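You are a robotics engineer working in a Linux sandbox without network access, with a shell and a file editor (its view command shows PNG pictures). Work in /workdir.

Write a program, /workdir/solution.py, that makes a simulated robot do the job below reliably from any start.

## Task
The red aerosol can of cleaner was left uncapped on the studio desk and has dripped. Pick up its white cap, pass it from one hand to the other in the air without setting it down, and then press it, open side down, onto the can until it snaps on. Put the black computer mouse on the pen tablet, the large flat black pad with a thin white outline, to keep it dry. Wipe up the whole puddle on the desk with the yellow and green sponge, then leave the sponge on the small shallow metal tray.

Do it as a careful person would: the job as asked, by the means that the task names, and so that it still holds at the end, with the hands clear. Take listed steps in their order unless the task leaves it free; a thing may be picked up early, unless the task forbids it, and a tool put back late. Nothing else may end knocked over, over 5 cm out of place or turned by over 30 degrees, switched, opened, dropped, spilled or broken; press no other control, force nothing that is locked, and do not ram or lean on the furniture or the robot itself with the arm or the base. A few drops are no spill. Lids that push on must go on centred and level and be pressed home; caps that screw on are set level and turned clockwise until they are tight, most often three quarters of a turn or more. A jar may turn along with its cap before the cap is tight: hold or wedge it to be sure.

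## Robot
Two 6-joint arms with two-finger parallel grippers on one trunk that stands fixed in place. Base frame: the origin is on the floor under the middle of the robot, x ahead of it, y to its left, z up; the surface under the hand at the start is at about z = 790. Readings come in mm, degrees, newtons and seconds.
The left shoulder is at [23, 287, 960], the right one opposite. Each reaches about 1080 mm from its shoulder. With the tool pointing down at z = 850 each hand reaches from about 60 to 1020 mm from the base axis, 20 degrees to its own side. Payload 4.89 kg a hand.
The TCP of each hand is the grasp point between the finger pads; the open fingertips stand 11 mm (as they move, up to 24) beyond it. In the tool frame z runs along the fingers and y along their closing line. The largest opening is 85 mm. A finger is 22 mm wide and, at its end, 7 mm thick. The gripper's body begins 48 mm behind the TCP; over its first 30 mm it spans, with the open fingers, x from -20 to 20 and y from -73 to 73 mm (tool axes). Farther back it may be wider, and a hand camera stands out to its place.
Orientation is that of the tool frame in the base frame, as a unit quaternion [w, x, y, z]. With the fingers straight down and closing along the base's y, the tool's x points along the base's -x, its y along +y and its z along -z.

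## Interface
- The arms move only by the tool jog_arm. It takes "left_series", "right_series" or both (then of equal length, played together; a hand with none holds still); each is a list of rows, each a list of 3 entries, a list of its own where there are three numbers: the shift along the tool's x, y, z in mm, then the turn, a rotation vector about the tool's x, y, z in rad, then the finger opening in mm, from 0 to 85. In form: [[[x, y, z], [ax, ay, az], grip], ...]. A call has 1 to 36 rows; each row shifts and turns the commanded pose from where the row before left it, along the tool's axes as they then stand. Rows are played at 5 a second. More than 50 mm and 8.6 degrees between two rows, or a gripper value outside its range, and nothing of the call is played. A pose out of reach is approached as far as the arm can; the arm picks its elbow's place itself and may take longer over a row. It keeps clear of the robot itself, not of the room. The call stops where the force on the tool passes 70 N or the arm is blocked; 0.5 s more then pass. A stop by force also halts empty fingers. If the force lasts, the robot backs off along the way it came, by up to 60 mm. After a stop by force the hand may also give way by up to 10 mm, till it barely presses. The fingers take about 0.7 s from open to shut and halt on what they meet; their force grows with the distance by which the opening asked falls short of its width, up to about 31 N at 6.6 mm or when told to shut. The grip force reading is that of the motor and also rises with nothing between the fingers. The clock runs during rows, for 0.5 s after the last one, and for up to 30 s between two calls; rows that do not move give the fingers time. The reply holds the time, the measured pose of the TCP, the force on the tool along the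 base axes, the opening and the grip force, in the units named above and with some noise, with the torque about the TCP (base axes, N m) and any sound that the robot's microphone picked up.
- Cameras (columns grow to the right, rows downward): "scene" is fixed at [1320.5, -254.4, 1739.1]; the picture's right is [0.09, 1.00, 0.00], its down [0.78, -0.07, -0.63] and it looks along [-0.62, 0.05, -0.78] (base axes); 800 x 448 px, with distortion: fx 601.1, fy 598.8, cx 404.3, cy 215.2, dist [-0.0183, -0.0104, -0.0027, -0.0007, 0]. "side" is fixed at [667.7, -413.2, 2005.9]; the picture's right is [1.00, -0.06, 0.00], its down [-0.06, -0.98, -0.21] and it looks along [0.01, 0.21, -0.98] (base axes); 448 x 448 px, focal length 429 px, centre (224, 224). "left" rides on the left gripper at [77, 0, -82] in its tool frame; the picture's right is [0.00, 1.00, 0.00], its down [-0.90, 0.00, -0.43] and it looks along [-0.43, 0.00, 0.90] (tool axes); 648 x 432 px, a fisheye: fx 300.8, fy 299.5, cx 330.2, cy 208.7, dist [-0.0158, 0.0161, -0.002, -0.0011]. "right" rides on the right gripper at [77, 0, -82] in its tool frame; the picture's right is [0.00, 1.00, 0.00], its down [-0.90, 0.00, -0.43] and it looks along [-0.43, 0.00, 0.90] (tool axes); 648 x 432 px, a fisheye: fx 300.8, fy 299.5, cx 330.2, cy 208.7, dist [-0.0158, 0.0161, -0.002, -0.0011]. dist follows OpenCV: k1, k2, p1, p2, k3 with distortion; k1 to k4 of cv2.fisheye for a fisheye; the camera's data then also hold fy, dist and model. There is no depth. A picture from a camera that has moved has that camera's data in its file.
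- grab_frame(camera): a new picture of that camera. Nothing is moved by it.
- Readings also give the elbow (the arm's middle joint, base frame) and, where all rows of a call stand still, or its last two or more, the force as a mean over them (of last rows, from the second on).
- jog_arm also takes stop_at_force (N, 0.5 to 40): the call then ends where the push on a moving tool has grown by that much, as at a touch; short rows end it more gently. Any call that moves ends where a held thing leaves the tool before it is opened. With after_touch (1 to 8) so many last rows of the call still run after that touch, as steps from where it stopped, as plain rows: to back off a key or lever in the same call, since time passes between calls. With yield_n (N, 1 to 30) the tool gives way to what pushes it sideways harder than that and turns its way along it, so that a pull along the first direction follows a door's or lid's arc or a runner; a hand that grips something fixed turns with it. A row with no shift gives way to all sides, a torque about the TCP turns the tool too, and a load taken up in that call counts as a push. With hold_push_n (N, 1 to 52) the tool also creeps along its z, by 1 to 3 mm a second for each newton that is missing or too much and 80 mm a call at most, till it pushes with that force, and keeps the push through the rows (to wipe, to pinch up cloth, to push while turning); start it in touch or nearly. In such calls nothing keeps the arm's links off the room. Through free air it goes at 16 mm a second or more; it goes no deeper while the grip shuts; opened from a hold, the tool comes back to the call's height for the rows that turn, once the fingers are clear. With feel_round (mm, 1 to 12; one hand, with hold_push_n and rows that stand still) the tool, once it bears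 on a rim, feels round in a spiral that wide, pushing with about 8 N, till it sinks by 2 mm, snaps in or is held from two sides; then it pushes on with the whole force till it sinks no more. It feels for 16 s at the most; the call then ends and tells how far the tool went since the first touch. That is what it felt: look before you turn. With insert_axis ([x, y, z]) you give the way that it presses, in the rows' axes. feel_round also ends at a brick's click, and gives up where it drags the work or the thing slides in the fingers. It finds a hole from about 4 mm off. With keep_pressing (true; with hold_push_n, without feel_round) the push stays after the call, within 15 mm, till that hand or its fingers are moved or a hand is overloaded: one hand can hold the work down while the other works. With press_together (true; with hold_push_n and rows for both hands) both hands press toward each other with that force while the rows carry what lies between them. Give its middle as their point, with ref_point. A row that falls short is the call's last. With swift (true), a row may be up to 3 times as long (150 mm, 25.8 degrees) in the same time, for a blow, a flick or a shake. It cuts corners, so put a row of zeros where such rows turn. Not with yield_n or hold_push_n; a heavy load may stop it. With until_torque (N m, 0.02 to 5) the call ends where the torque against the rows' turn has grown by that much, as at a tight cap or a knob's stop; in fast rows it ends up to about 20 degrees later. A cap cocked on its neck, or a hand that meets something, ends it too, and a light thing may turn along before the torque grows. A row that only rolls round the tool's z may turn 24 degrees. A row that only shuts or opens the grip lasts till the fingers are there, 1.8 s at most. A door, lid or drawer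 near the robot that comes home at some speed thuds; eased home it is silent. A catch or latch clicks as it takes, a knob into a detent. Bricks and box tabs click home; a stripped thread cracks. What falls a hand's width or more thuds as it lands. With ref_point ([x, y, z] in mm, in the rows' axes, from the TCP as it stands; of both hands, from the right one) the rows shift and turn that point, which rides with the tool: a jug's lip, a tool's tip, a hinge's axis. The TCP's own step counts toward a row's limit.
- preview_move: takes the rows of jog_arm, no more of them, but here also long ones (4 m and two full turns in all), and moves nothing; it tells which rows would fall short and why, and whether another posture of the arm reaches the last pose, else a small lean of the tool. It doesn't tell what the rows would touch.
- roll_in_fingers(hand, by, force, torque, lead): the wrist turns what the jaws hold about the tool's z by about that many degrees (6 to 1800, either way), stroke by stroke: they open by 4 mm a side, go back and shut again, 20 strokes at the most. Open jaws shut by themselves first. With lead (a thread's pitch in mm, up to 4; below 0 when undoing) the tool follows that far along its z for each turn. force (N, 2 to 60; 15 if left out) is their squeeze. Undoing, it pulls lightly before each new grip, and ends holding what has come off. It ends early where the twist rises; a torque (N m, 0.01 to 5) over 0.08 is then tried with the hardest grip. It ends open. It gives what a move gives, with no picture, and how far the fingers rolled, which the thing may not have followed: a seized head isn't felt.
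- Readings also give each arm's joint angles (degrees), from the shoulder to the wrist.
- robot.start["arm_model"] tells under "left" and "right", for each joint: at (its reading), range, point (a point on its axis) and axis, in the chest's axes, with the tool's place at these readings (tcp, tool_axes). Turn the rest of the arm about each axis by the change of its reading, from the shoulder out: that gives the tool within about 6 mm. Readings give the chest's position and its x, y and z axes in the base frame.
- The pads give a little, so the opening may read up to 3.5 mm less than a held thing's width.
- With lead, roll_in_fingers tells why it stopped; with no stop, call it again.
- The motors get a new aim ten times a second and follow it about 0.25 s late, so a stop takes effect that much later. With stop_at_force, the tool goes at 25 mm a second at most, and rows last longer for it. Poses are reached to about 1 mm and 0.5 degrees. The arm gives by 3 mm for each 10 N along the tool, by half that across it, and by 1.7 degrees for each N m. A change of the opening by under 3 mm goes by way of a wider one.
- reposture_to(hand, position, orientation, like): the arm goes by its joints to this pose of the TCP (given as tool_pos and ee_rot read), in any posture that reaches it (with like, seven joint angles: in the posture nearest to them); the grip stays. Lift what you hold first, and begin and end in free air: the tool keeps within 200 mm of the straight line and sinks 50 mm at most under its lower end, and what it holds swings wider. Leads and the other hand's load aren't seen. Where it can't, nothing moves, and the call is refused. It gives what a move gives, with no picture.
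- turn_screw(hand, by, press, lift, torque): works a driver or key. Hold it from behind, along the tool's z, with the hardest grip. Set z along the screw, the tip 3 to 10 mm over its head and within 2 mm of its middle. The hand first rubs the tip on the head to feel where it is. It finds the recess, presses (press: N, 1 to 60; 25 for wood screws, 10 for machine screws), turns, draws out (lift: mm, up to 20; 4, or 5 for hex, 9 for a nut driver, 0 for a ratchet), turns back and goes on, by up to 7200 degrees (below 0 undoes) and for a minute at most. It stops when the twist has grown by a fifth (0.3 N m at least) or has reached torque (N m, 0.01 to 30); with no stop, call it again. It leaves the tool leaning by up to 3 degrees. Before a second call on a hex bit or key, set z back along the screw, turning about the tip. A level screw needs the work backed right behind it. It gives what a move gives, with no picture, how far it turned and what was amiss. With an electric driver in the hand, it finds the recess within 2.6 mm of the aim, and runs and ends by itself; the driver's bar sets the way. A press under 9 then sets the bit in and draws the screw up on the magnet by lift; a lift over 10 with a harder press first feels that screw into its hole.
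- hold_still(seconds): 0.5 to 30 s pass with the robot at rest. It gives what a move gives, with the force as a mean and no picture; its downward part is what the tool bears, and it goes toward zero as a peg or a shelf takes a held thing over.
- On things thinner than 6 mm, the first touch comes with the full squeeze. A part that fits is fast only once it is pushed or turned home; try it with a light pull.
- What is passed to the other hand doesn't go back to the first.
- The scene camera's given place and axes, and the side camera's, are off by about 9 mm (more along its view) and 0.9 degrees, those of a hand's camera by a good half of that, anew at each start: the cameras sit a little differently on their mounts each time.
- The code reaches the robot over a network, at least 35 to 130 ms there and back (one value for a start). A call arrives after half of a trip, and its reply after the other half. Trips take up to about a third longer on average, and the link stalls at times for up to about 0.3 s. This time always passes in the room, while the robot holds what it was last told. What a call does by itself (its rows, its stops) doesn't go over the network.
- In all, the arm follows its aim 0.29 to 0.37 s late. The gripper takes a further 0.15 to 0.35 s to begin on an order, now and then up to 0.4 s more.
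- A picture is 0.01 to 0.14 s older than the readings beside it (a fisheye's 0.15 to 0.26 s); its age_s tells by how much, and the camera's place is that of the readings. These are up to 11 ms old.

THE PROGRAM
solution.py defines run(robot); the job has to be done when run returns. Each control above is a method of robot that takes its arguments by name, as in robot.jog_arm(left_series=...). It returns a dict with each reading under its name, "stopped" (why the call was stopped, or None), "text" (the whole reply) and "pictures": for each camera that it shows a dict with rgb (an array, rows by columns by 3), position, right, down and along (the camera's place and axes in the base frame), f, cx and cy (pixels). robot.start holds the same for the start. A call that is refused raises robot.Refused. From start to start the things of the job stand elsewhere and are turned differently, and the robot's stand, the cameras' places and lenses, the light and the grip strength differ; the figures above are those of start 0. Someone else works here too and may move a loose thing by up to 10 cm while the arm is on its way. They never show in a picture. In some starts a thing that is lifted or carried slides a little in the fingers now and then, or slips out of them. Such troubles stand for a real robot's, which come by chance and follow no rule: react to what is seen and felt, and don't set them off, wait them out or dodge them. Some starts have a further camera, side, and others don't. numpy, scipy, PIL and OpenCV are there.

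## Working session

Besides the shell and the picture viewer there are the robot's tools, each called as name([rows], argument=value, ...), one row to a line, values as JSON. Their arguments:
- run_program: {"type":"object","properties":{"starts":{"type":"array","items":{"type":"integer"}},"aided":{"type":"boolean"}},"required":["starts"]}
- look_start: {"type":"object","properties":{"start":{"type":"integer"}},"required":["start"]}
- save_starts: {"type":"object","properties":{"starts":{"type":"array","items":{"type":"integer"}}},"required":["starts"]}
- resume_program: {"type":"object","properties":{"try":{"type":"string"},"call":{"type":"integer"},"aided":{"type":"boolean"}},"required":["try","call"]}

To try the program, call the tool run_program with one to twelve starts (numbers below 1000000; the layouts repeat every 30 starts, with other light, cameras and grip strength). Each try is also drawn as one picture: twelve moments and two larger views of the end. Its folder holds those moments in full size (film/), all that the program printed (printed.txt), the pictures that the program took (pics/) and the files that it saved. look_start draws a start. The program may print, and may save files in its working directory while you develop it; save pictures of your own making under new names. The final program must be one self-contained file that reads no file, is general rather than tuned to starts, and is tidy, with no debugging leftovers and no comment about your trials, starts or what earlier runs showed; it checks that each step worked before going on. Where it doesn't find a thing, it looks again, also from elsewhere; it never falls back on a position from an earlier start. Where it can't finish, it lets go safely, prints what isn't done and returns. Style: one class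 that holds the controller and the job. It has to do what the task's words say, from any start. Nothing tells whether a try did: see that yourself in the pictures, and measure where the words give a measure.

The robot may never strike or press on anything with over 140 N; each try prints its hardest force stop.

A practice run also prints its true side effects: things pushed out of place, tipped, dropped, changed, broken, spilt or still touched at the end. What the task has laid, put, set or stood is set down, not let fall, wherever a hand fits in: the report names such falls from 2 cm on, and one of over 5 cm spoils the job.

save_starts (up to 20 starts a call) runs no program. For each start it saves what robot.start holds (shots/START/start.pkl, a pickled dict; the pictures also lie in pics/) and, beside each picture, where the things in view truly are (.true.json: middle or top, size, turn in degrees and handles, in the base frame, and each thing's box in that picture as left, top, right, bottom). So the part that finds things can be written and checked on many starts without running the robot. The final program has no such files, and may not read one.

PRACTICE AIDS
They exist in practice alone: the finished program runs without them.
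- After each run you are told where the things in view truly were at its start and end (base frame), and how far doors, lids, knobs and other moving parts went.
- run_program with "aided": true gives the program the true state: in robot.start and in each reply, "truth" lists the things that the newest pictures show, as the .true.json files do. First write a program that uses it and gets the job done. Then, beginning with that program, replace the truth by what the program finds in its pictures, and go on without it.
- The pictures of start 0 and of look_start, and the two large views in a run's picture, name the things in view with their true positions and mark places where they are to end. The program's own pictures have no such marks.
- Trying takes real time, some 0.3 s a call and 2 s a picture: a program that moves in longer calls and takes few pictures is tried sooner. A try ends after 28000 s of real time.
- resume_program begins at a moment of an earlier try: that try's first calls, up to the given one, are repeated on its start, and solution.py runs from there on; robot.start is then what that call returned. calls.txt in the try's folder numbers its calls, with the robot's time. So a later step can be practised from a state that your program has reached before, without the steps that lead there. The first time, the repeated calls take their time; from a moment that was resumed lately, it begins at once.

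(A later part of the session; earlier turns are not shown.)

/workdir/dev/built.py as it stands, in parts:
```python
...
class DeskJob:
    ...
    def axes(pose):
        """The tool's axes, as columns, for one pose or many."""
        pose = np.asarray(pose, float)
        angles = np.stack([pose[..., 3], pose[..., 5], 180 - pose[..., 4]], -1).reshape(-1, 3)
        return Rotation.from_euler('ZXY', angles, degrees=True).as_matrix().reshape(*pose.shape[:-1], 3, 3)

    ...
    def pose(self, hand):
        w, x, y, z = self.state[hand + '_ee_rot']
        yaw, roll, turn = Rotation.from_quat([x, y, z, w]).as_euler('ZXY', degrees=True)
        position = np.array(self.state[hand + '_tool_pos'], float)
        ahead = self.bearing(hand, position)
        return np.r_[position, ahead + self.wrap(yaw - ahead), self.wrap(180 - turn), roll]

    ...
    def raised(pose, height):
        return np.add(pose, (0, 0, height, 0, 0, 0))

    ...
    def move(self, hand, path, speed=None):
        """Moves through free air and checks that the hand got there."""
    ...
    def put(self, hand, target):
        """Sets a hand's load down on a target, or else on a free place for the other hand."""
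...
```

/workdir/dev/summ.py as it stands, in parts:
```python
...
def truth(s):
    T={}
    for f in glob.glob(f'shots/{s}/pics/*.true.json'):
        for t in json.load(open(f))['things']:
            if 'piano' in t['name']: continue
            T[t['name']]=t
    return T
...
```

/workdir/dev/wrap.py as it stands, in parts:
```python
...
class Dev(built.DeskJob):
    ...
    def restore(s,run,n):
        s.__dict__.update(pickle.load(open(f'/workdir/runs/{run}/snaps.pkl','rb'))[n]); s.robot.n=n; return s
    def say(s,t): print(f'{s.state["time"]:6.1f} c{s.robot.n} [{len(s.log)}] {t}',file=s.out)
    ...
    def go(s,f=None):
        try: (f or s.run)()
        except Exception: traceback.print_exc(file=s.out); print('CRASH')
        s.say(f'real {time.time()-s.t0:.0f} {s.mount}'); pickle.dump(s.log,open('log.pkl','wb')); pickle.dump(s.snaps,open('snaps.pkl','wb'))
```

```bash
cd /workdir; cat dev/wrap.py dev/build.sh dev/ed.py dev/show.py dev/showlog.py; cat solution.py; ls runs | tail -30
```

```text
import sys,pickle,traceback,copy,time; sys.path.insert(0,'/workdir/dev')
import numpy as np
np.set_printoptions(suppress=True,precision=1,linewidth=200)
import built
class Count:
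    def __init__(s,robot,dev): s.r=robot; s.dev=dev; s.start=robot.start; s.Refused=robot.Refused; s.n=0
    def __getattr__(s,k):
        f=getattr(s.r,k)
        def g(**a):
            s.dev.snap(s.n); r=f(**a); s.n+=1
            for t in r.get('truth') or []:
                if 'key' not in t['name'] and 'clip' not in t['name']: s.dev.truth[t['name']]=t
            return r
        return g
OWN=('robot','state','log','out','truth','t0','snaps','fits','excess')
class Dev(built.DeskJob):
    def __init__(s,robot):
        super().__init__(Count(robot,s)); s.log=[]; s.out=open('out.txt','w',buffering=1); s.truth={}; s.t0=time.time(); s.snaps={}; s.fits=[]
    def snap(s,n): s.snaps[n]=copy.deepcopy({k:v for k,v in s.__dict__.items() if k not in OWN})
    def restore(s,run,n):
        s.__dict__.update(pickle.load(open(f'/workdir/runs/{run}/snaps.pkl','rb'))[n]); s.robot.n=n; return s
    def say(s,t): print(f'{s.state["time"]:6.1f} c{s.robot.n} [{len(s.log)}] {t}',file=s.out)
    def shot(s,cam,tag=''):
        r=s.robot.grab_frame(camera=cam); s.keep(cam,r['pictures'][cam],tag)
    def keep(s,cam,pic,tag=''):
        s.log.append(dict(cam=cam,tag=tag,pic=pic,r={k:v for k,v in s.state.items() if k not in('pictures','truth','text')},truth=dict(s.truth),load=copy.deepcopy(s.load),place=copy.deepcopy(s.place),mount=dict(s.mount)))
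    def make_view(s,hand,pic):
        s.keep(hand,pic); return super().make_view(hand,pic)
    def find(s,name,views,*a,**k):
        p=super().find(name,views,*a,**k)
        s.say(f'  find {name} {None if p is None else p} '+' '.join(f'{f[0]:.2f}@{int(f[1][0])},{int(f[1][1])}' for f in sorted(s.fits,key=lambda f:-f[0])[:3])); return p
    def jog(s,hand,rows,**o):
        try: return super().jog(hand,rows,**o)
        finally:
            if s.state['stopped'] or s.state.get('heard'): s.say(f"  {hand} {s.pose(hand)} F{s.state[hand+'_force']} {(s.state['stopped'] or '')[:60]} {s.state.get('heard') or ''}")
    def close_on(s,hand,*a,**k):
        super().close_on(hand,*a,**k); s.say(f"  grip {hand} {s.pose(hand)} {s.state[hand+'_opening']} {s.state[hand+'_gripper_force']}")
    def go(s,f=None):
        try: (f or s.run)()
        except Exception: traceback.print_exc(file=s.out); print('CRASH')
        s.say(f'real {time.time()-s.t0:.0f} {s.mount}'); pickle.dump(s.log,open('log.pkl','wb')); pickle.dump(s.snaps,open('snaps.pkl','wb'))
cd /workdir; cat dev/p_{head,cam,find,plan,move,job}.py > dev/built.py
cat > solution.py <<'END'
import sys; sys.path.insert(0,'/workdir/dev')
from wrap import Dev
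def run(robot): Dev(robot).go()
END
H,C,M,J,P,F=['/workdir/dev/p_%s.py'%n for n in('head','cam','move','job','plan','find')]
def sub(f,a,b):
    s=open(f).read(); assert s.count(a)==1,(f,s.count(a),a); open(f,'w').write(s.replace(a,b))
def func(f,name,new):
    """replace a method (with its decorator, if the new text has one) by new text"""
    import re
    s=open(f).read(); m=re.search(r'(    @staticmethod\n)?    def %s\(.*?(?=\n    def |\n    @|\n    # |\n\ndef |\Z)'%name,s,re.S); assert m,name
    open(f,'w').write(s[:m.start()]+new.strip('\n')+'\n'+s[m.end():] if new.strip() else s[:m.start()]+s[m.end()+1:])
import sys,pickle; sys.path.insert(0,'/workdir/dev')
from mont import mont
ims=[];tags=[]
for a in sys.argv[3:]:
    run,idx=a.split(':'); L=pickle.load(open(f'/workdir/runs/{run}/log.pkl','rb'))
    for i in eval(f'[{idx}]'):
        e=L[i]; ims.append(e['pic']['rgb'][:,:648,::-1].copy() if e['cam']!='scene' else e['pic']['rgb'][:432,76:724,::-1].copy()); tags.append(f"{run[4:]} {i} {e['cam']} {e['tag']}")
mont(ims,'/workdir/dev/m1.png',int(sys.argv[1]),float(sys.argv[2]),0.75,tags)
import sys,pickle; sys.path.insert(0,'/workdir/dev')
from mont import mont
L=pickle.load(open(sys.argv[1]+'/log.pkl','rb'))
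idx=eval(sys.argv[2]) if len(sys.argv)>2 else range(len(L))
cols=int(sys.argv[3]) if len(sys.argv)>3 else 3
sc=float(sys.argv[4]) if len(sys.argv)>4 else 1
mont([L[i]['pic']['rgb'][:,:648,::-1].copy() if L[i]['cam']!='scene' else L[i]['pic']['rgb'][:,76:724,::-1].copy() for i in idx],'/workdir/dev/m1.png',cols,sc,0.8,[f"{i} {L[i]['cam']} {L[i]['tag']}" for i in idx])
import sys; sys.path.insert(0,'/workdir/dev')
from wrap import Dev
def run(robot): Dev(robot).go()
006_start2
006_start7
007_start0
008_start22
008_start26
008_start5
008_start9
009_start14
010_start9
011_start9
012_start1
012_start14
012_start17
012_start21
012_start24
012_start26
012_start5
012_start7
013_start26
014_start1
015_start30
015_start31
015_start32
015_start33
015_start35
015_start36
015_start46
015_start50
015_start55
015_start59
```

```bash
cd /workdir; for s in 35 46 50 32; do echo == $s; cat runs/015_start$s/out.txt | head -60; done
```

```text
== 35
  21.2 c12 [8]   find tablet [ 799.7 -388.9  790.    93.     0.     0. ] 0.65@799,-388 0.50@800,-411 0.48@798,-361
  21.2 c12 [8] the tablet is at [ 800. -389.]
  21.2 c12 [8]   find tray [ 611.6 -362.1  790.    74.7    0.     0. ] 0.64@611,-362 0.30@762,-529 0.24@670,411
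  21.2 c12 [8] the tray is at [ 612. -362.]
  21.2 c12 [8]   find can [731.5 -86.1 790.  -86.9   0.    0. ] 0.62@731,-86 0.16@461,527
  21.2 c12 [8] the can is at [732. -86.]
  21.2 c12 [8]   find cap [629.7 -79.3 790.   85.    0.    0. ] 0.95@629,-79 0.17@1053,-799 0.10@1028,-219
  21.2 c12 [8] the cap is at [630. -79.]
  21.2 c12 [8]   find mouse [650.2 238.2 790.    5.8   0.    0. ] 0.53@650,238 0.20@612,-352 0.19@608,-370
  21.2 c12 [8] the mouse is at [650. 238.]
  21.2 c12 [8]   find sponge [800.8  92.6 790.   79.2   0.    0. ] 0.72@800,92 0.35@818,104
  21.2 c12 [8] the sponge is at [801.  93.]
  50.3 c15 [9]   find cap [630.3 -79.7 790.   85.    0.    0. ] 0.93@630,-79 0.93@630,-79 0.19@507,-188
  53.9 c18 [10]   find cap [630.7 -79.6 790.   85.    0.    0. ] 0.92@630,-79 0.92@630,-79 0.05@491,-102
  57.8 c20 [11]   find cap [630.8 -79.6 790.   85.    0.    0. ] 0.87@630,-79 0.87@630,-79
  60.0 c21 [11]   grip left [630.9 -82.3 837.5 -45.    0.1   0. ] 56.7 43.9
  76.7 c26 [13]   hand-over fit 0.60 [-0.3  3.   1.   0.  -2.5 -1.1]
  85.5 c29 [13]   grip right [ 624.2  -84.1 1026.3   31.1   83.2   -0.1] 56.7 43.1
  92.9 c33 [13] the cap is passed from the left hand to the right
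  99.2 c35 [14]   find can [732.  -85.8 790.  -56.9   0.    0. ] 0.67@731,-85 0.67@731,-85 0.67@731,-85
 103.1 c39 [16]   cap in hand 0.67 [0.3 5.5 2.1 0.  5.  1.5]
 103.1 c39 [16]   find can [731.1 -84.  790.  -54.1   0.    0. ] 0.58@731,-84 0.54@731,-85 0.54@731,-85
 113.3 c42 [16]   right [725.5 -91.5 973.   26.3  82.8   0.5] F[0.2, 0.7, 0.3] stopped in row 16 (right hand): the force on the tool change snap
 115.0 c43 [16]   right [725.2 -91.5 972.9  26.4  82.7   0.3] F[0.6, 0.5, 0.5] stopped in row 5 (right hand): the force on the tool changed 
 115.0 c43 [16]   press snap [ 0.4 -0.4 -0.5  0.   0.5  0.3] [0.6, 0.5, 0.5]
 119.7 c46 [17]   find can [732.1 -87.6 790.  -60.6   0.    0. ] 0.51@732,-87 0.50@732,-88 0.50@732,-88
 119.7 c46 [17]   cap on can 0.96 [ 0.   0.  -1.1  0.   3.1  1.1]
 119.7 c46 [17] done: cap pressed onto the can
 130.5 c49 [18]   find mouse [649.4 239.4 790.    6.    0.    0. ] 0.52@649,239 0.51@649,239 0.32@532,382
 133.7 c51 [19]   find mouse [649.3 239.1 790.    5.7   0.    0. ] 0.45@649,239 0.43@649,239 0.41@649,239
 138.0 c53 [20]   find mouse [650.  239.1 790.    6.2   0.    0. ] 0.55@650,239 0.48@648,239 0.27@677,225
 140.9 c54 [20]   grip right [647.9 239.1 809.5   5.8   9.4   0.1] 73.3 43.4
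 161.1 c56 [20] the mouse slipped out of the right hand
 167.6 c59 [21]   find mouse [ 839.5 -263.1  798.   110.7    0.     0. ] 0.28@839,-263 0.19@846,-513
 167.6 c59 [21] the mouse is now at [ 840. -263.]
 174.6 c62 [22]   find mouse None 0.22@839,-231 0.20@841,-254
 184.0 c65 [23]   find mouse None 0.19@840,-231 0.18@842,-254
 188.7 c66 [23]   right [ 521.4 -435.2 1128.6   13.3   -1.7    0.2] F[0.1, -0.7, 0.0] stopped in row 14 (right hand): the held thing left the tool thud
 188.7 c66 [23] the right hand did not get to [ 450. -480. 1150.    0.    0.    0.]: stopped in row 14 (right hand): the held thing left the tool; the commanded pose is now the measured one
 194.4 c68 [24]   find mouse None 0.20@842,-255
 199.4 c70 [25]   find mouse None 0.17@842,-255 0.15@841,-228
 233.7 c86 [31]   find mouse [ 762.2 -666.   790.   153.7    0.     0. ] 0.53@762,-665 0.22@610,-349 0.21@606,-365
 247.3 c88 [31]   right [ 762.8 -665.3  856.1   -0.1    0.2   -0.3] F[-0.5, -0.3, 0.4] stopped in row 26 (right hand): the force on the tool change 
 247.3 c88 [31]   drag [ 762.8 -665.3  856.1   -0.1    0.2   -0.3] [ 739.7 -705.   856.1    0.     0.     0. ] [-0.5, -0.3, 0.4]
 253.2 c90 [31] the mouse is drawn into the open
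 256.2 c92 [32]   find mouse [ 757.3 -640.4  790.   135.4    0.     0. ] 0.51@757,-640 0.48@757,-640 0.37@670,-838
 256.2 c92 [32] the mouse is now at [ 757. -640.]
 262.0 c95 [33]   find mouse [ 764.4 -659.6  790.   160.6    0.     0. ] 0.37@764,-659 0.24@831,-541 0.22@795,-650
 262.0 c95 [33] the mouse is now at [ 764. -660.]
 268.8 c98 [34]   find mouse [ 758.1 -649.7  790.   133.7    0.     0. ] 0.46@758,-649 0.43@774,-660 0.40@780,-651
 271.5 c100 [35]   find mouse [ 763.2 -648.2  790.   165.7    0.     0. ] 0.41@763,-648 0.31@753,-661 0.22@752,-628
 278.5 c104 [36]   find mouse [ 797.  -648.3  790.    39.8    0.     0. ] 0.30@796,-648 0.29@865,-635
 278.5 c104 [36] the mouse is now at [ 797. -648.]
 290.2 c106 [36]   right [ 796.1 -648.4  854.3    0.1   -0.3    0.2] F[-0.7, 1.0, 0.4] stopped in row 28 (right hand): the force on the tool change 
 290.2 c106 [36]   drag [ 796.1 -648.4  854.3    0.1   -0.3    0.2] [ 797.  -693.3  854.3    0.     0.     0. ] [-0.7, 1.0, 0.4]
 296.1 c108 [36] the mouse is drawn into the open
 296.1 c108 [36] the mouse is not where it can be gripped
 300.1 c110 [37]   find mouse [ 756.1 -643.   790.   163.4    0.     0. ] 0.40@756,-643 0.39@740,-634 0.25@868,-645
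 300.1 c110 [37] the mouse is now at [ 756. -643.]
 306.0 c113 [38]   find mouse [ 744.6 -644.5  790.   -27.     0.     0. ] 0.55@744,-644 0.49@740,-650 0.41@753,-658
== 46
  20.8 c12 [8]   find tablet [ 799.6 -440.8  790.    92.9    0.     0. ] 0.59@799,-440 0.46@798,-415 0.46@800,-468
  20.8 c12 [8] the tablet is at [ 800. -441.]
  20.8 c12 [8]   find tray [ 564.1 -421.3  790.   170.8    0.     0. ] 0.56@564,-421 0.28@762,-583 0.27@834,-593
  20.8 c12 [8] the tray is at [ 564. -421.]
  20.8 c12 [8]   find can [770.8 -99.7 790.   84.4   0.    0. ] 0.51@770,-99
  20.8 c12 [8] the can is at [ 771. -100.]
  20.8 c12 [8]   find cap [ 629.7 -130.3  790.    84.7    0.     0. ] 0.92@629,-130 0.10@930,-57 0.08@931,425
  20.8 c12 [8] the cap is at [ 630. -130.]
  20.8 c12 [8]   find mouse [632.6 204.9 790.    6.1   0.    0. ] 0.63@632,204 0.26@994,-571 0.18@994,-607
  20.8 c12 [8] the mouse is at [633. 205.]
  20.8 c12 [8]   find sponge [779.1   1.6 790.   66.8   0.    0. ] 0.66@779,1 0.66@779,1 0.66@779,1
  20.8 c12 [8] the sponge is at [779.   2.]
  50.6 c15 [9]   find cap [ 630.5 -130.1  790.    84.7    0.     0. ] 0.97@630,-130 0.97@630,-130 0.19@512,-236
  53.0 c17 [10]   find cap [ 630.5 -130.2  790.   -73.2    0.     0. ] 0.96@630,-130 0.96@630,-130 0.20@475,-89
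  56.0 c20 [11]   find cap [ 630.4 -130.2  790.   -71.5    0.     0. ] 0.97@630,-130 0.97@630,-130 0.19@512,-78
  58.5 c22 [12]   find cap [ 630.8 -130.2  790.   -71.5    0.     0. ] 0.96@630,-130 0.96@630,-130 0.19@474,-92
  62.4 c24 [13]   find cap [ 630.8 -130.5  790.   -65.2    0.     0. ] 0.95@630,-130 0.95@630,-130
  64.9 c25 [13]   grip left [ 631.  -130.4  836.4  -61.6   -0.     0.3] 56.7 31.6
  78.0 c30 [15]   hand-over fit 0.63 [ 1.2  1.5  0.4  0.   0.2 -0.4]
  86.8 c33 [15]   grip right [ 625.6 -132.  1024.9   27.2   83.1   -0.2] 56.4 32.1
  91.8 c36 [15] the cap is passed from the left hand to the right
  97.6 c38 [16]   find can [771.7 -98.9 790.   84.4   0.    0. ] 0.64@771,-98 0.64@771,-99 0.64@771,-98
 101.9 c42 [18]   cap in hand 0.65 [0.8 2.  1.6 0.  3.1 1.3]
 101.9 c42 [18]   find can [770.3 -95.3 790.  -57.    0.    0. ] 0.63@770,-95 0.56@770,-96 0.55@770,-96
 111.8 c45 [18]   right [765.4 -99.6 972.5  24.1  83.6  -0.3] F[0.6, 0.0, 1.7] stopped in row 15 (right hand): the force on the tool change snap
 113.6 c46 [18]   right [765.2 -99.6 972.5  23.9  83.6  -0.3] F[0.1, -1.1, 0.8] stopped in row 6 (right hand): the force on the tool changed 
 113.6 c46 [18]   press snap [ 0.4 -0.2  0.2 -0.4  0.5 -0.3] [0.1, -1.1, 0.8]
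 117.9 c49 [19]   find can [771.3 -97.  790.  -57.    0.    0. ] 0.46@771,-96 0.46@771,-96 0.39@802,-141
 117.9 c49 [19]   cap on can 0.95 [ 0.   0.  -0.3  0.  -0.8 -0.9]
 117.9 c49 [19] done: cap pressed onto the can
 130.8 c52 [20]   find mouse [631.7 205.  790.    6.7   0.    0. ] 0.58@631,205 0.58@631,204 0.30@519,194
 134.0 c54 [21]   find mouse [631.4 204.6 790.    5.9   0.    0. ] 0.66@631,204 0.65@631,204 0.25@517,209
 138.2 c56 [22]   find mouse [632.6 205.2 790.    6.1   0.    0. ] 0.65@632,205 0.62@631,205 0.62@631,205
 141.0 c57 [22]   grip right [630.4 204.6 807.5   5.6   0.1   0.1] 74.0 31.9
 157.8 c59 [22]   right [ 727.9 -398.7  850.3   -8.4   -0.1    0.2] F[0.2, 1.1, 25.4] stopped in row 34 (right hand): the held thing left the tool 
 157.8 c59 [22] the mouse slipped out of the right hand
 159.1 c60 [22]   right [ 725.2 -398.6  857.    -8.4   -0.7    0.4] F[0.3, 0.2, -1.1] stopped in row 4 (right hand): the held thing left the tool; 
 163.6 c62 [23]   find mouse [ 688.7 -389.1  790.   157.7    0.     0. ] 0.85@688,-389 0.60@687,-389 0.28@720,-311
 163.6 c62 [23] the mouse is now at [ 689. -389.]
 173.3 c64 [23]   right [ 687.9 -388.   855.7    0.    -0.1   -0.1] F[-0.7, 0.2, 1.6] stopped in row 27 (right hand): the force on the tool change 
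 173.3 c64 [23]   drag [ 687.9 -388.   855.7    0.    -0.1   -0.1] [ 649.8 -411.6  855.7    0.     0.     0. ] [-0.7, 0.2, 1.6]
 179.0 c66 [23] the mouse is drawn into the open
 183.5 c68 [24]   find mouse [ 669.9 -400.7  790.   157.4    0.     0. ] 0.76@669,-400 0.75@669,-400 0.28@687,-397
 183.5 c68 [24] the mouse is now at [ 670. -401.]
 189.7 c71 [25]   find mouse [ 669.9 -400.6  790.   156.9    0.     0. ] 0.68@669,-400 0.68@669,-400 0.23@563,-419
 192.4 c73 [26]   find mouse [ 670.7 -400.9  790.   157.     0.     0. ] 0.68@670,-400 0.59@672,-401 0.59@672,-401
 196.5 c75 [27]   find mouse [ 673.5 -402.1  790.   161.6    0.     0. ] 0.37@673,-402 0.35@672,-401 0.22@598,-426
 199.7 c76 [27]   grip right [ 669.8 -399.7  809.9  -23.1   20.1   -0.4] 73.1 30.9
 205.0 c78 [27]   right [ 761.3 -427.3  840.2  -27.8   20.1   -0. ] F[-1.8, 1.5, 1.4] stopped in row 7 (right hand): the held thing left the tool; 
 205.0 c78 [27] the mouse slipped out of the right hand
 211.7 c81 [28]   find mouse [ 675.1 -403.8  790.   158.6    0.     0. ] 0.80@675,-403 0.26@703,-406 0.21@759,-378
 211.7 c81 [28] the mouse is now at [ 675. -404.]
 222.4 c83 [28]   right [ 674.6 -403.8  855.8    0.1    0.     0. ] F[0.6, -0.7, 0.9] stopped in row 29 (right hand): the force on the tool change 
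 222.4 c83 [28]   drag [ 674.6 -403.8  855.8    0.1    0.     0. ] [ 640.1 -464.4  855.8    0.     0.     0. ] [0.6, -0.7, 0.9]
 229.6 c85 [28] the mouse is drawn into the open
 233.7 c87 [29]   find mouse [ 671.  -410.8  790.   158.4    0.     0. ] 0.56@671,-410 0.32@550,-417 0.22@569,-420
 233.7 c87 [29] the mouse is now at [ 671. -411.]
 238.4 c90 [30]   find mouse [ 670.5 -410.7  790.   -21.4    0.     0. ] 0.67@670,-410 0.67@670,-410 0.29@547,-420
 241.2 c92 [31]   find mouse [ 671.  -411.   790.   -22.1    0.     0. ] 0.59@671,-410 0.59@670,-410 0.40@669,-405
 245.1 c94 [32]   find mouse [ 670.8 -411.   790.   -23.3    0.     0. ] 0.33@670,-411 0.33@670,-411 0.21@602,-427
== 50
  21.9 c13 [8]   find tablet [ 709.7 -612.8  790.    80.9    0.     0. ] 0.67@709,-612 0.51@705,-637 0.51@714,-584
  21.9 c13 [8] the tablet is at [ 710. -613.]
  21.9 c13 [8]   find tray [ 707.9 -256.6  790.    86.8    0.     0. ] 0.54@707,-256 0.29@645,-743 0.27@712,-766
  21.9 c13 [8] the tray is at [ 708. -257.]
  21.9 c13 [8]   find can [ 760.2 -104.4  790.    78.9    0.     0. ] 0.52@760,-104 0.16@442,539
  21.9 c13 [8] the can is at [ 760. -104.]
  21.9 c13 [8]   find cap [ 630.3 -129.9  790.    83.4    0.     0. ] 0.94@630,-129 0.11@931,-42 0.08@939,395
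  21.9 c13 [8] the cap is at [ 630. -130.]
  21.9 c13 [8]   find mouse [750.9 197.9 790.   18.9   0.    0. ] 0.57@750,197 0.39@904,-877 0.19@706,-262
  21.9 c13 [8] the mouse is at [751. 198.]
  21.9 c13 [8]   find sponge [790.6  41.1 790.   90.6   0.    0. ] 0.66@790,41 0.65@790,41
  21.9 c13 [8] the sponge is at [791.  41.]
  55.0 c17 [9]   find cap [ 630.6 -130.   790.    83.4    0.     0. ] 0.94@630,-129 0.94@630,-130 0.37@771,-108
  57.6 c19 [10]   find cap [ 630.8 -129.9  790.    83.4    0.     0. ] 0.94@630,-129 0.94@630,-129 0.19@476,-92
  61.4 c21 [11]   find cap [ 630.8 -130.3  790.    83.4    0.     0. ] 0.91@630,-130 0.91@630,-130 0.08@514,-79
  64.4 c22 [11]   grip left [ 630.9 -129.   836.8  -66.9   -0.1    0.1] 56.5 23.8
  80.5 c28 [13]   hand-over fit 0.59 [ 3.4 -0.1 -1.6  0.   3.3 -1.4]
  88.8 c31 [13]   grip right [ 627.7 -102.6 1027.3   29.3   83.2   -0.1] 56.6 23.8
  93.7 c34 [13] the cap is passed from the left hand to the right
 101.2 c36 [14]   find can [ 760.  -103.3  790.   -68.1    0.     0. ] 0.78@760,-103 0.74@760,-103 0.73@760,-103
 105.4 c40 [16]   cap in hand 0.62 [ 2.8 -0.3 -0.1  0.  -1.1 -0.8]
 105.4 c40 [16]   find can [ 759.3 -101.8  790.   -56.2    0.     0. ] 0.76@759,-101 0.67@759,-102 0.67@759,-102
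 107.9 c43 [18]   cap in hand 0.63 [0.1 0.5 0.2 0.  0.6 0.1]
 107.9 c43 [18]   find can [ 759.3 -101.8  790.   -56.     0.     0. ] 0.66@759,-101 0.59@759,-102 0.58@759,-102
 117.5 c46 [18]   right [ 753.2 -106.8  975.6   24.5   83.3   -0.1] F[1.0, -1.0, 0.7] stopped in row 14 (right hand): the force on the tool change snap
 119.2 c47 [18]   right [ 754.3 -106.7  975.9   24.5   82.9   -0. ] F[0.6, 0.1, -0.5] stopped in row 6 (right hand): the force on the tool changed 
 119.2 c47 [18]   press snap [ 2.3 -1.8 -0.3 -0.   0.1 -0. ] [0.6, 0.1, -0.5]
 123.2 c50 [19]   find can [ 766.1 -112.5  790.   -62.8    0.     0. ] 0.44@766,-112 0.43@765,-112 0.43@765,-112
 123.2 c50 [19]   cap on can 0.61 [ 0.   0.  -4.3  0.  -8.5 -7.6]
 123.2 c50 [19] done: cap pressed onto the can
 139.1 c53 [20]   find mouse [750.1 198.2 790.  198.7   0.    0. ] 0.60@750,198 0.60@750,198 0.60@750,198
 142.1 c55 [21]   find mouse [750.4 198.4 790.   18.3   0.    0. ] 0.57@750,198 0.56@750,198 0.56@750,198
 146.2 c57 [22]   find mouse [747.4 197.5 790.   18.5   0.    0. ] 0.44@747,197 0.43@747,197 0.20@676,243
 149.3 c58 [22]   grip right [750.8 198.2 807.9  18.5   9.9  -0.1] 73.5 23.6
 167.9 c60 [22]   right [ 667.4 -418.6  857.5   29.3   10.5   -0.1] F[-3.0, 1.1, 17.7] stopped in row 34 (right hand): the held thing left the tool 
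 167.9 c60 [22] the mouse slipped out of the right hand
 175.9 c64 [23]   find mouse [ 677.2 -411.4  798.    30.     0.     0. ] 0.60@677,-411 0.60@677,-411 0.17@697,-473
 180.6 c66 [24]   find mouse [ 675.  -411.5  798.    31.9    0.     0. ] 0.51@675,-411 0.51@675,-411 0.17@699,-472
 183.4 c68 [25]   find mouse [ 675.  -411.5  798.    31.4    0.     0. ] 0.50@674,-411 0.49@674,-411 0.20@764,-448
 187.6 c70 [26]   find mouse [ 674.1 -410.7  798.    33.8    0.     0. ] 0.51@674,-410 0.50@674,-411 0.33@691,-501
 190.4 c71 [26]   grip right [ 675.7 -413.   813.6   31.6   -0.1    0. ] 73.7 23.5
 199.6 c74 [26]   right [ 709.8 -614.1  813.7   30.3    0.1    0.2] F[0.2, 0.4, 0.5] stopped in row 13 (right hand): the force on the tool change 
 201.1 c75 [26] the mouse is set down at [ 710. -614.]
 204.2 c77 [27]   find mouse [ 709.6 -613.6  798.    33.5    0.     0. ] 0.56@709,-613 0.55@709,-613 0.25@689,-620
 209.8 c81 [29]   find mouse [ 711.2 -613.6  798.    31.4    0.     0. ] 0.58@711,-613 0.58@711,-613 0.24@740,-625
 209.8 c81 [29]   find tablet [ 710.  -613.   790.    80.9    0.     0. ] 0.85@709,-613 0.64@714,-586 0.62@705,-638
 209.8 c81 [29] done: mouse on the tablet
 220.9 c84 [30]   find sponge [790.4  41.7 790.  -89.1   0.    0. ] 0.89@790,41 0.89@790,41 0.89@790,41
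 230.1 c86 [30]   left [790.9  39.9 845.5   0.1   0.2  -0.1] F[0.3, -0.2, 1.6] stopped in row 26 (left hand): the force on the tool changed 
 230.1 c86 [30]   drag [790.9  39.9 845.5   0.1   0.2  -0.1] [745.4  41.7 845.5   0.    0.    0. ] [0.3, -0.2, 1.6]
 235.7 c88 [30] the sponge is drawn into the open
 249.4 c91 [31]   find sponge [744.8  43.7 790.   90.7   0.    0. ] 0.87@744,43 0.87@744,43 0.87@744,43
 251.9 c93 [32]   find sponge [744.9  43.3 790.   90.8   0.    0. ] 0.84@744,43 0.84@744,43 0.84@744,43
 255.7 c95 [33]   find sponge [744.9  43.6 790.   90.6   0.    0. ] 0.78@744,43 0.78@744,43 0.78@744,43
 258.8 c96 [33]   grip right [743.4  44.6 827.1  90.7 -10.2  -0.4] 40.6 7.5
 276.7 c100 [33]   right [721.2  98.9 831.9 150.2  -9.9   0.2] F[0.5, -0.8, 1.5] stopped in row 19 (right hand): the force on the tool change 
 276.7 c100 [33] wiping 4 lanes at [721.  99. 832. 150. -10.   0.]
 306.7 c108 [34] 0 mm2 still wet, True
 306.7 c108 [34] done: puddle wiped up
 317.6 c111 [35]   find tray [ 708.4 -256.7  790.    86.7    0.     0. ] 0.76@708,-256 0.76@708,-256 0.39@706,-278
== 32
  21.5 c12 [8]   find tablet [ 701.4 -390.2  790.    92.9    0.     0. ] 0.66@701,-390 0.51@702,-417 0.51@700,-365
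  21.5 c12 [8] the tablet is at [ 701. -390.]
  21.5 c12 [8]   find tray [ 491.4 -436.1  790.   171.     0.     0. ] 0.60@491,-436 0.32@665,-532 0.31@570,413
  21.5 c12 [8] the tray is at [ 491. -436.]
  21.5 c12 [8]   find can [674.7 -47.9 790.  -82.3   0.    0. ] 0.63@674,-47
  21.5 c12 [8] the can is at [675. -48.]
  21.5 c12 [8]   find cap [531.3 -80.  790.   87.8   0.    0. ] 0.95@531,-80 0.12@817,488 0.11@375,293
  21.5 c12 [8] the cap is at [531. -80.]
  21.5 c12 [8]   find mouse [612.3 278.2 790.   82.2   0.    0. ] 0.62@612,278 0.22@483,-431
  21.5 c12 [8] the mouse is at [612. 278.]
  21.5 c12 [8]   find sponge [676.6  92.4 790.  -69.5   0.    0. ] 0.63@676,92
  21.5 c12 [8] the sponge is at [677.  92.]
  52.1 c15 [9]   find cap [531.4 -80.1 790.  -69.8   0.    0. ] 0.97@531,-80 0.97@531,-80 0.18@412,-29
  55.4 c18 [10]   find cap [531.  -80.  790.  -69.8   0.    0. ] 0.96@530,-80 0.96@530,-80 0.18@415,-17
  57.8 c20 [11]   find cap [531.5 -80.7 790.  -69.8   0.    0. ] 0.97@531,-80 0.96@531,-80 0.07@379,-34
  61.6 c22 [12]   find cap [531.7 -80.9 790.  -69.8   0.    0. ] 0.96@531,-80 0.96@531,-80
  64.0 c23 [12]   grip left [531.6 -80.3 836.8 -69.6   0.1   0.2] 56.7 39.8
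  78.1 c28 [14]   hand-over fit 0.58 [ 2.2  0.6  0.2  0.  -0.9 -0.2]
  87.1 c31 [14]   grip right [ 556.7  -53.6 1026.8   36.5   83.4    0.3] 56.7 39.8
  92.3 c34 [14] the cap is passed from the left hand to the right
  97.4 c36 [15]   find can [672.5 -45.7 790.  -63.    0.    0. ] 0.65@672,-45 0.65@673,-46 0.65@673,-46
 101.7 c40 [17]   cap in hand 0.63 [0.7 2.7 1.7 0.  2.6 1.3]
 101.7 c40 [17]   find can [671.5 -43.6 790.  -54.5   0.    0. ] 0.65@671,-43 0.59@672,-45 0.59@672,-44
 111.1 c43 [17]   right [665.  -49.7 975.9  30.9  83.7   0.1] F[-0.3, 0.4, 1.7] stopped in row 13 (right hand): the force on the tool change snap
 112.8 c44 [17]   right [665.4 -49.4 975.9  31.   83.5   0. ] F[-0.5, -0.6, 0.6] stopped in row 5 (right hand): the force on the tool changed 
 112.8 c44 [17]   press snap [-0.1 -0.4  1.8 -0.2  0.4  0. ] [-0.5, -0.6, 0.6]
 116.9 c47 [18]   find can [671.1 -44.4 790.  -53.3   0.    0. ] 0.50@671,-44 0.50@671,-44 0.35@703,-84
 116.9 c47 [18]   cap on can 0.93 [0.  0.  0.3 0.  2.8 1.8]
 116.9 c47 [18] done: cap pressed onto the can
 131.8 c50 [19]   find mouse [611.2 276.3 790.   82.2   0.    0. ] 0.86@611,276 0.74@611,276 0.74@611,276
 134.4 c52 [20]   find mouse [611.1 276.7 790.   81.7   0.    0. ] 0.69@611,276 0.68@611,276 0.68@611,276
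 138.6 c54 [21]   find mouse [611.1 276.8 790.   81.    0.    0. ] 0.53@611,276 0.53@610,276 0.17@531,230
 141.4 c55 [21]   grip right [611.1 275.9 808.9  81.9  10.   -0. ] 73.5 39.3
 157.1 c57 [21]   right [504.9  24.8 827.1  97.7  10.5  -0.1] F[-0.1, 0.6, 0.3] stopped in row 22 (right hand): the held thing left the tool 
 157.1 c57 [21] the mouse slipped out of the right hand
 164.0 c60 [22]   find mouse [498.6 108.4 790.   97.6   0.    0. ] 0.66@498,108 0.31@422,63 0.26@436,-18
 164.0 c60 [22] the mouse is now at [499. 108.]
 170.6 c63 [23]   find mouse [498.6 107.7 790.   97.9   0.    0. ] 0.70@498,107 0.70@498,107 0.30@421,124
 173.5 c65 [24]   find mouse [498.5 107.4 790.   97.7   0.    0. ] 0.62@498,107 0.61@498,107 0.26@434,42
 178.0 c67 [25]   find mouse [498.8 107.7 790.   96.6   0.    0. ] 0.50@498,107 0.50@498,107 0.27@517,64
 180.8 c68 [25]   grip right [498.5 106.9 807.8  97.5  -0.   -0.2] 73.9 40.0
 204.8 c72 [25]   right [ 702.3 -390.3  819.9   29.9   -0.1    0. ] F[-0.5, -0.4, 0.2] stopped in row 12 (right hand): the force on the tool change 
 206.6 c73 [25] the mouse is set down at [ 702. -390.]
 209.8 c75 [26]   find mouse [ 703.6 -390.   798.    31.2    0.     0. ] 0.62@703,-389 0.62@703,-389 0.24@737,-398
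 216.5 c79 [28]   find mouse [ 703.8 -389.9  798.    29.5    0.     0. ] 0.70@703,-389 0.70@703,-389 0.23@668,-380
 216.5 c79 [28]   find tablet [ 700.7 -389.5  790.    93.     0.     0. ] 0.82@700,-389 0.63@699,-361 0.62@702,-417
 216.5 c79 [28] done: mouse on the tablet
 229.6 c82 [29]   find sponge [676.9  91.8 790.  -69.3   0.    0. ] 0.92@676,91 0.92@676,91 0.92@676,91
 232.4 c84 [30]   find sponge [677.1  91.4 790.  -68.8   0.    0. ] 0.91@677,91 0.91@676,91 0.91@676,91
 236.4 c86 [31]   find sponge [677.1  90.6 790.  -69.2   0.    0. ] 0.87@677,90 0.85@676,90 0.84@677,90
 239.7 c87 [31]   grip left [678.   91.8 824.8 -68.9   0.1   0.1] 39.8 8.9
 256.7 c90 [31]   left [487.2 -13.7 830.9 -14.9  -0.1  -0. ] F[-0.3, -0.2, 1.4] stopped in row 18 (left hand): the force on the tool changed 
 256.7 c90 [31] wiping 4 lanes at [487. -14. 831. -15.  -0.  -0.]
 287.7 c98 [32] 0 mm2 still wet, True
 287.7 c98 [32] done: puddle wiped up
 303.7 c100 [32]   left [ 511.5 -110.9  831.5  -30.1    0.1   -0.2] F[-0.5, 0.5, 1.1] stopped in row 21 (left hand): the force on the tool changed 
 311.6 c104 [32] the sponge is set down at [ 512. -111.]
 314.7 c106 [33]   in hand 0.00
 314.7 c106 [33]   find sponge [ 512.8 -109.8  790.   -30.2    0.     0. ] 0.86@512,-109 0.86@512,-109 0.86@512,-109
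 327.6 c110 [34]   find sponge [ 513.3 -110.6  790.   -30.1    0.     0. ] 0.87@513,-110 0.87@513,-110 0.87@513,-110
```

```bash
cd /workdir; cat > solution.py <<'END'
import sys; sys.path.insert(0,'/workdir/dev')
from wrap import Dev
import numpy as np
class X(Dev):
    def rel(s,hand,tag=''):
        t=s.truth.get('mouse') or [v for k,v in s.truth.items() if 'mouse' in k][0]
        p=s.pose(hand); c=np.array(t.get('centre') or t.get('middle'))
        s.say(f"{tag} pose {p} rel {(c-p[:3])@s.axes(p)} tilt {t.get('tilt')} yaw {t.get('yaw')} open {s.state[hand+'_opening']} gf {s.state[hand+'_gripper_force']} F {s.state[hand+'_force']} T {s.state[hand+'_torque']}")
    def jog(s,hand,rows,**o):
        if not s.load[hand] or o: return super().jog(hand,rows,**o)
        for i in range(0,len(rows),5):
            try: r=super().jog(hand,rows[i:i+5],**o)
            finally: s.rel(hand)
            if r: return r
def run(robot):
    s=X(robot).restore('015_start46',57)
    def f():
        h='right'; s.load[h]['pitch']=0
        s.move(h,s.raised(s.pose(h),25),12)
        s.put(h,'tablet')
    s.go(f)
END
```

```text
(no output)
```

resume_program(try="015_start46", call=57, aided=true)

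```text
start 46: the program ran to its end; ended at 153 s after 2 calls; force stops 0; side effects: bench sponge was laid on the spill, not wiped over it; picture: runs/016_start46/film.png
truly, at the start (base frame, mm): lid middle [630.0, -130.0, 816.0], turned -90.0 degrees; oven cleaner can middle [771.0, -99.0, 887.0], turned -95.0 degrees; computer mouse middle [633.0, 205.0, 811.0], turned -84.0 degrees; pen tablet middle [790.0, -440.0, 794.0], turned -87.0 degrees; bench sponge middle [779.0, 2.0, 806.0]; parts tray middle [565.0, -421.0, 797.0], turned -9.0 degrees; stage piano d sharp five key middle [527.0, 96.0, 736.0], turned to -0.0 degrees (shut 0.0, open 3.0); stage piano c sharp five key middle [527.0, 124.0, 736.0], turned to -0.0 degrees (shut 0.0, open 3.0); stage piano f sharp five key middle [527.0, 54.0, 736.0], turned to -0.0 degrees (shut 0.0, open 3.0); stage piano e five key middle [491.0, 84.0, 728.0], turned to -0.0 degrees (shut 0.0, open 3.0); stage piano d five key middle [492.0, 110.0, 728.0], turned to -0.0 degrees (shut 0.0, open 3.0); stage piano f five key middle [490.0, 65.0, 728.0], turned to -0.0 degrees (shut 0.0, open 3.0); stage piano g sharp five key middle [527.0, 27.0, 736.0], turned to -0.0 degrees (shut 0.0, open 3.0); stage piano c five key middle [491.0, 136.0, 728.0], turned to -0.0 degrees (shut 0.0, open 3.0); stage piano g five key middle [489.0, 40.0, 728.0], turned to -0.0 degrees (shut 0.0, open 3.0); stage piano a sharp four key middle [527.0, 166.0, 736.0], turned to -0.0 degrees (shut 0.0, open 3.0)
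truly, at the end (base frame, mm): lid middle [770.0, -97.0, 980.0], turned -95.0 degrees; oven cleaner can middle [770.0, -97.0, 887.0], turned -95.0 degrees; computer mouse middle [627.0, 175.0, 838.0], turned -76.0 degrees; pen tablet middle [790.0, -440.0, 794.0], turned -87.0 degrees; bench sponge middle [779.0, 2.0, 806.0]; parts tray middle [565.0, -421.0, 797.0], turned -9.0 degrees; stage piano a sharp four key middle [527.0, 166.0, 736.0], turned to -0.0 degrees (shut 0.0, open 3.0); stage piano g sharp four key middle [527.0, 193.0, 736.0], turned to -0.0 degrees (shut 0.0, open 3.0); stage piano f sharp four key middle [527.0, 219.0, 736.0], turned to -0.0 degrees (shut 0.0, open 3.0); stage piano c sharp five key middle [527.0, 124.0, 736.0], turned to -0.0 degrees (shut 0.0, open 3.0); stage piano d sharp five key middle [527.0, 96.0, 736.0], turned to -0.0 degrees (shut 0.0, open 3.0); stage piano d sharp four key middle [527.0, 261.0, 736.0], turned to -0.0 degrees (shut 0.0, open 3.0); stage piano a four key middle [490.0, 180.0, 728.0], turned to -0.0 degrees (shut 0.0, open 3.0); stage piano b four key middle [490.0, 155.0, 728.0], turned to -0.0 degrees (shut 0.0, open 3.0); stage piano g four key middle [490.0, 205.0, 728.0], turned to -0.0 degrees (shut 0.0, open 3.0); stage piano c five key middle [491.0, 136.0, 728.0], turned to -0.0 degrees (shut 0.0, open 3.0)
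truly, parts that move: stage piano d sharp five key turns from 0 (shut) to 3 (open) degrees: -0 at the start, -0 to -0 on the way, -0 at the end; stage piano c sharp five key turns from 0 (shut) to 3 (open) degrees: -0 at the start, -0 to -0 on the way, -0 at the end; stage piano f sharp five key turns from 0 (shut) to 3 (open) degrees: -0 at the start, -0 to -0 on the way, -0 at the end; stage piano e five key turns from 0 (shut) to 3 (open) degrees: -0 at the start, -0 to -0 on the way, -0 at the end; stage piano d five key turns from 0 (shut) to 3 (open) degrees: -0 at the start, -0 to -0 on the way, -0 at the end; stage piano f five key turns from 0 (shut) to 3 (open) degrees: -0 at the start, -0 to -0 on the way, -0 at the end; stage piano g sharp five key turns from 0 (shut) to 3 (open) degrees: -0 at the start, -0 to -0 on the way, -0 at the end; stage piano c five key turns from 0 (shut) to 3 (open) degrees: -0 at the start, -0 to -0 on the way, -0 at the end
CRASH
```

```bash
cd /workdir; cat runs/016_start46/out.txt; python3 -c "
import pickle
L=pickle.load(open('runs/015_start46/log.pkl','rb'))
for k,v in L[22]['truth'].items(): print(k,v)
print(L[22]['r'])
"
```

```text
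 142.2 c58 [0]  pose [630.2 204.1 831.5   5.8   0.1  -0. ] rel [-2.8 -0.4 -3.5] tilt 0 yaw -84.0 open 73.9 gf 31.8 F [-0.1, 0.2, -0.3] T [-0.01, -0.02, 0.0]
 153.5 c59 [0]  pose [624.9 174.3 834.4  14.    0.1   0.1] rel [-2.2  0.2 -3.6] tilt 0 yaw -76.0 open 73.9 gf 1.1 F [0.1, -0.6, -2.1] T [-0.02, -0.03, 0.01]
Traceback (most recent call last):
  File "/workdir/dev/wrap.py", line 39, in go
    try: (f or s.run)()
         ~~~~~~~~~~~~^^
  File "solution.py", line 20, in f
    s.put(h,'tablet')
    ~~~~~^^^^^^^^^^^^
  File "/workdir/dev/built.py", line 1019, in put
    self.travel(hand, self.raised(pose, 22 if name == 'mouse' else 40))
    ~~~~~~~~~~~^^^^^^^^^^^^^^^^^^^^^^^^^^^^^^^^^^^^^^^^^^^^^^^^^^^^^^^^
  File "/workdir/dev/built.py", line 834, in travel
    self.move(hand, self.route(hand, np.asarray(goal, float))[1:])
    ~~~~~~~~~^^^^^^^^^^^^^^^^^^^^^^^^^^^^^^^^^^^^^^^^^^^^^^^^^^^^^
  File "/workdir/dev/built.py", line 825, in move
    stopped = self.follow(hand, path, speed)
  File "/workdir/dev/built.py", line 820, in follow
    return self.jog(hand, rows + [[[0, 0, 0], [0, 0, 0], self.grip[hand]]], **options)
           ~~~~~~~~^^^^^^^^^^^^^^^^^^^^^^^^^^^^^^^^^^^^^^^^^^^^^^^^^^^^^^^^^^^^^^^^^^^
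  File "solution.py", line 12, in jog
    try: r=super().jog(hand,rows[i:i+5],**o)
           ~~~~~~~~~~~^^^^^^^^^^^^^^^^^^^^^^
  File "/workdir/dev/wrap.py", line 33, in jog
    try: return super().jog(hand,rows,**o)
                ~~~~~~~~~~~^^^^^^^^^^^^^^^
  File "/workdir/dev/built.py", line 802, in jog
    raise RuntimeError(f'the {name} slipped out of the {hand} hand')
RuntimeError: the mouse slipped out of the right hand
 153.5 c59 [0] real 24 {'left': array([ -1. ,   1. , -12.5,   0.2,   0. ,  -0.4]), 'right': array([-0.4,  0.2, -0.1,  0.5,  0. , -0.6])}
lid {'name': 'lid', 'centre': [770.0, -97.0, 980.0], 'size': [57.0, 57.0, 52.0], 'yaw': -95.0, 'tilt': 0, 'foot_top_z': [954.0, 1006.0]}
oven cleaner can {'name': 'oven cleaner can', 'centre': [770.0, -97.0, 887.0], 'size': [57.0, 57.0, 195.0], 'yaw': -95.0, 'tilt': 0, 'foot_top_z': [790.0, 985.0]}
computer mouse {'name': 'computer mouse', 'centre': [689.0, -389.0, 811.0], 'size': [74.0, 118.0, 42.0], 'yaw': -112.0, 'tilt': 0, 'foot_top_z': [790.0, 832.0]}
pen tablet {'name': 'pen tablet', 'centre': [862.0, -476.0, 794.0], 'size': [430.0, 205.0, 8.0], 'yaw': -90.0, 'tilt': 0, 'foot_top_z': [790.0, 798.0]}
bench sponge {'name': 'bench sponge', 'centre': [779.0, 2.0, 806.0], 'corners': [[824.0, 32.0, 793.0], [769.0, 55.0, 793.0], [734.0, -28.0, 807.0], [789.0, -51.0, 793.0]], 'top_z': 822.0}
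parts tray {'name': 'parts tray', 'centre': [565.0, -421.0, 797.0], 'size': [94.0, 70.0, 14.0], 'yaw': -9.0, 'tilt': 0, 'foot_top_z': [790.0, 804.0]}
wrist rest {'name': 'wrist rest', 'centre': [665.0, 530.0, 798.0], 'size': [420.0, 60.0, 16.0], 'yaw': -89.0, 'tilt': 0, 'foot_top_z': [790.0, 806.0]}
stage piano {'name': 'stage piano', 'centre': [596.0, 305.0, 691.0], 'size': [1530.0, 368.0, 98.0], 'yaw': -90.0, 'tilt': 0, 'foot_top_z': [642.0, 740.0]}
{'stopped': None, 'time': 163.6, 'left_tool_pos': [448.9, 429.6, 1149.5], 'left_ee_rot': [0.001, -0.001, 1.0, -0.001], 'left_force': [0.5, -0.6, 0.6], 'left_torque': [0.01, 0.0, 0.02], 'left_opening': 85.1, 'left_gripper_force': 0.1, 'left_joint angles': [-21.7, -17.3, 0.0, 103.6, 86.3, 89.9, -21.6], 'left_elbow': [-56.7, 366.3, 1367.4], 'right_tool_pos': [781.9, -411.2, 945.6], 'right_ee_rot': [-0.171, 0.113, 0.979, 0.018], 'right_force': [0.4, 0.0, 0.4], 'right_torque': [-0.01, 0.04, -0.01], 'right_opening': 0.0, 'right_gripper_force': 26.2, 'right_joint angles': [-10.3, 46.3, 0.0, 50.5, 77.0, 89.2, 2.8], 'right_elbow': [362.6, -467.4, 1255.1], "right joints allow a turn about the tool's z of": [170.0, -170.0], 'chest position': [-0.1, 0.0, 959.8], 'chest axes': [[1.0, 0.0, 0.0], [0.0, 1.0, 0.0], [0.0, 0.0, 1.0]]}
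```

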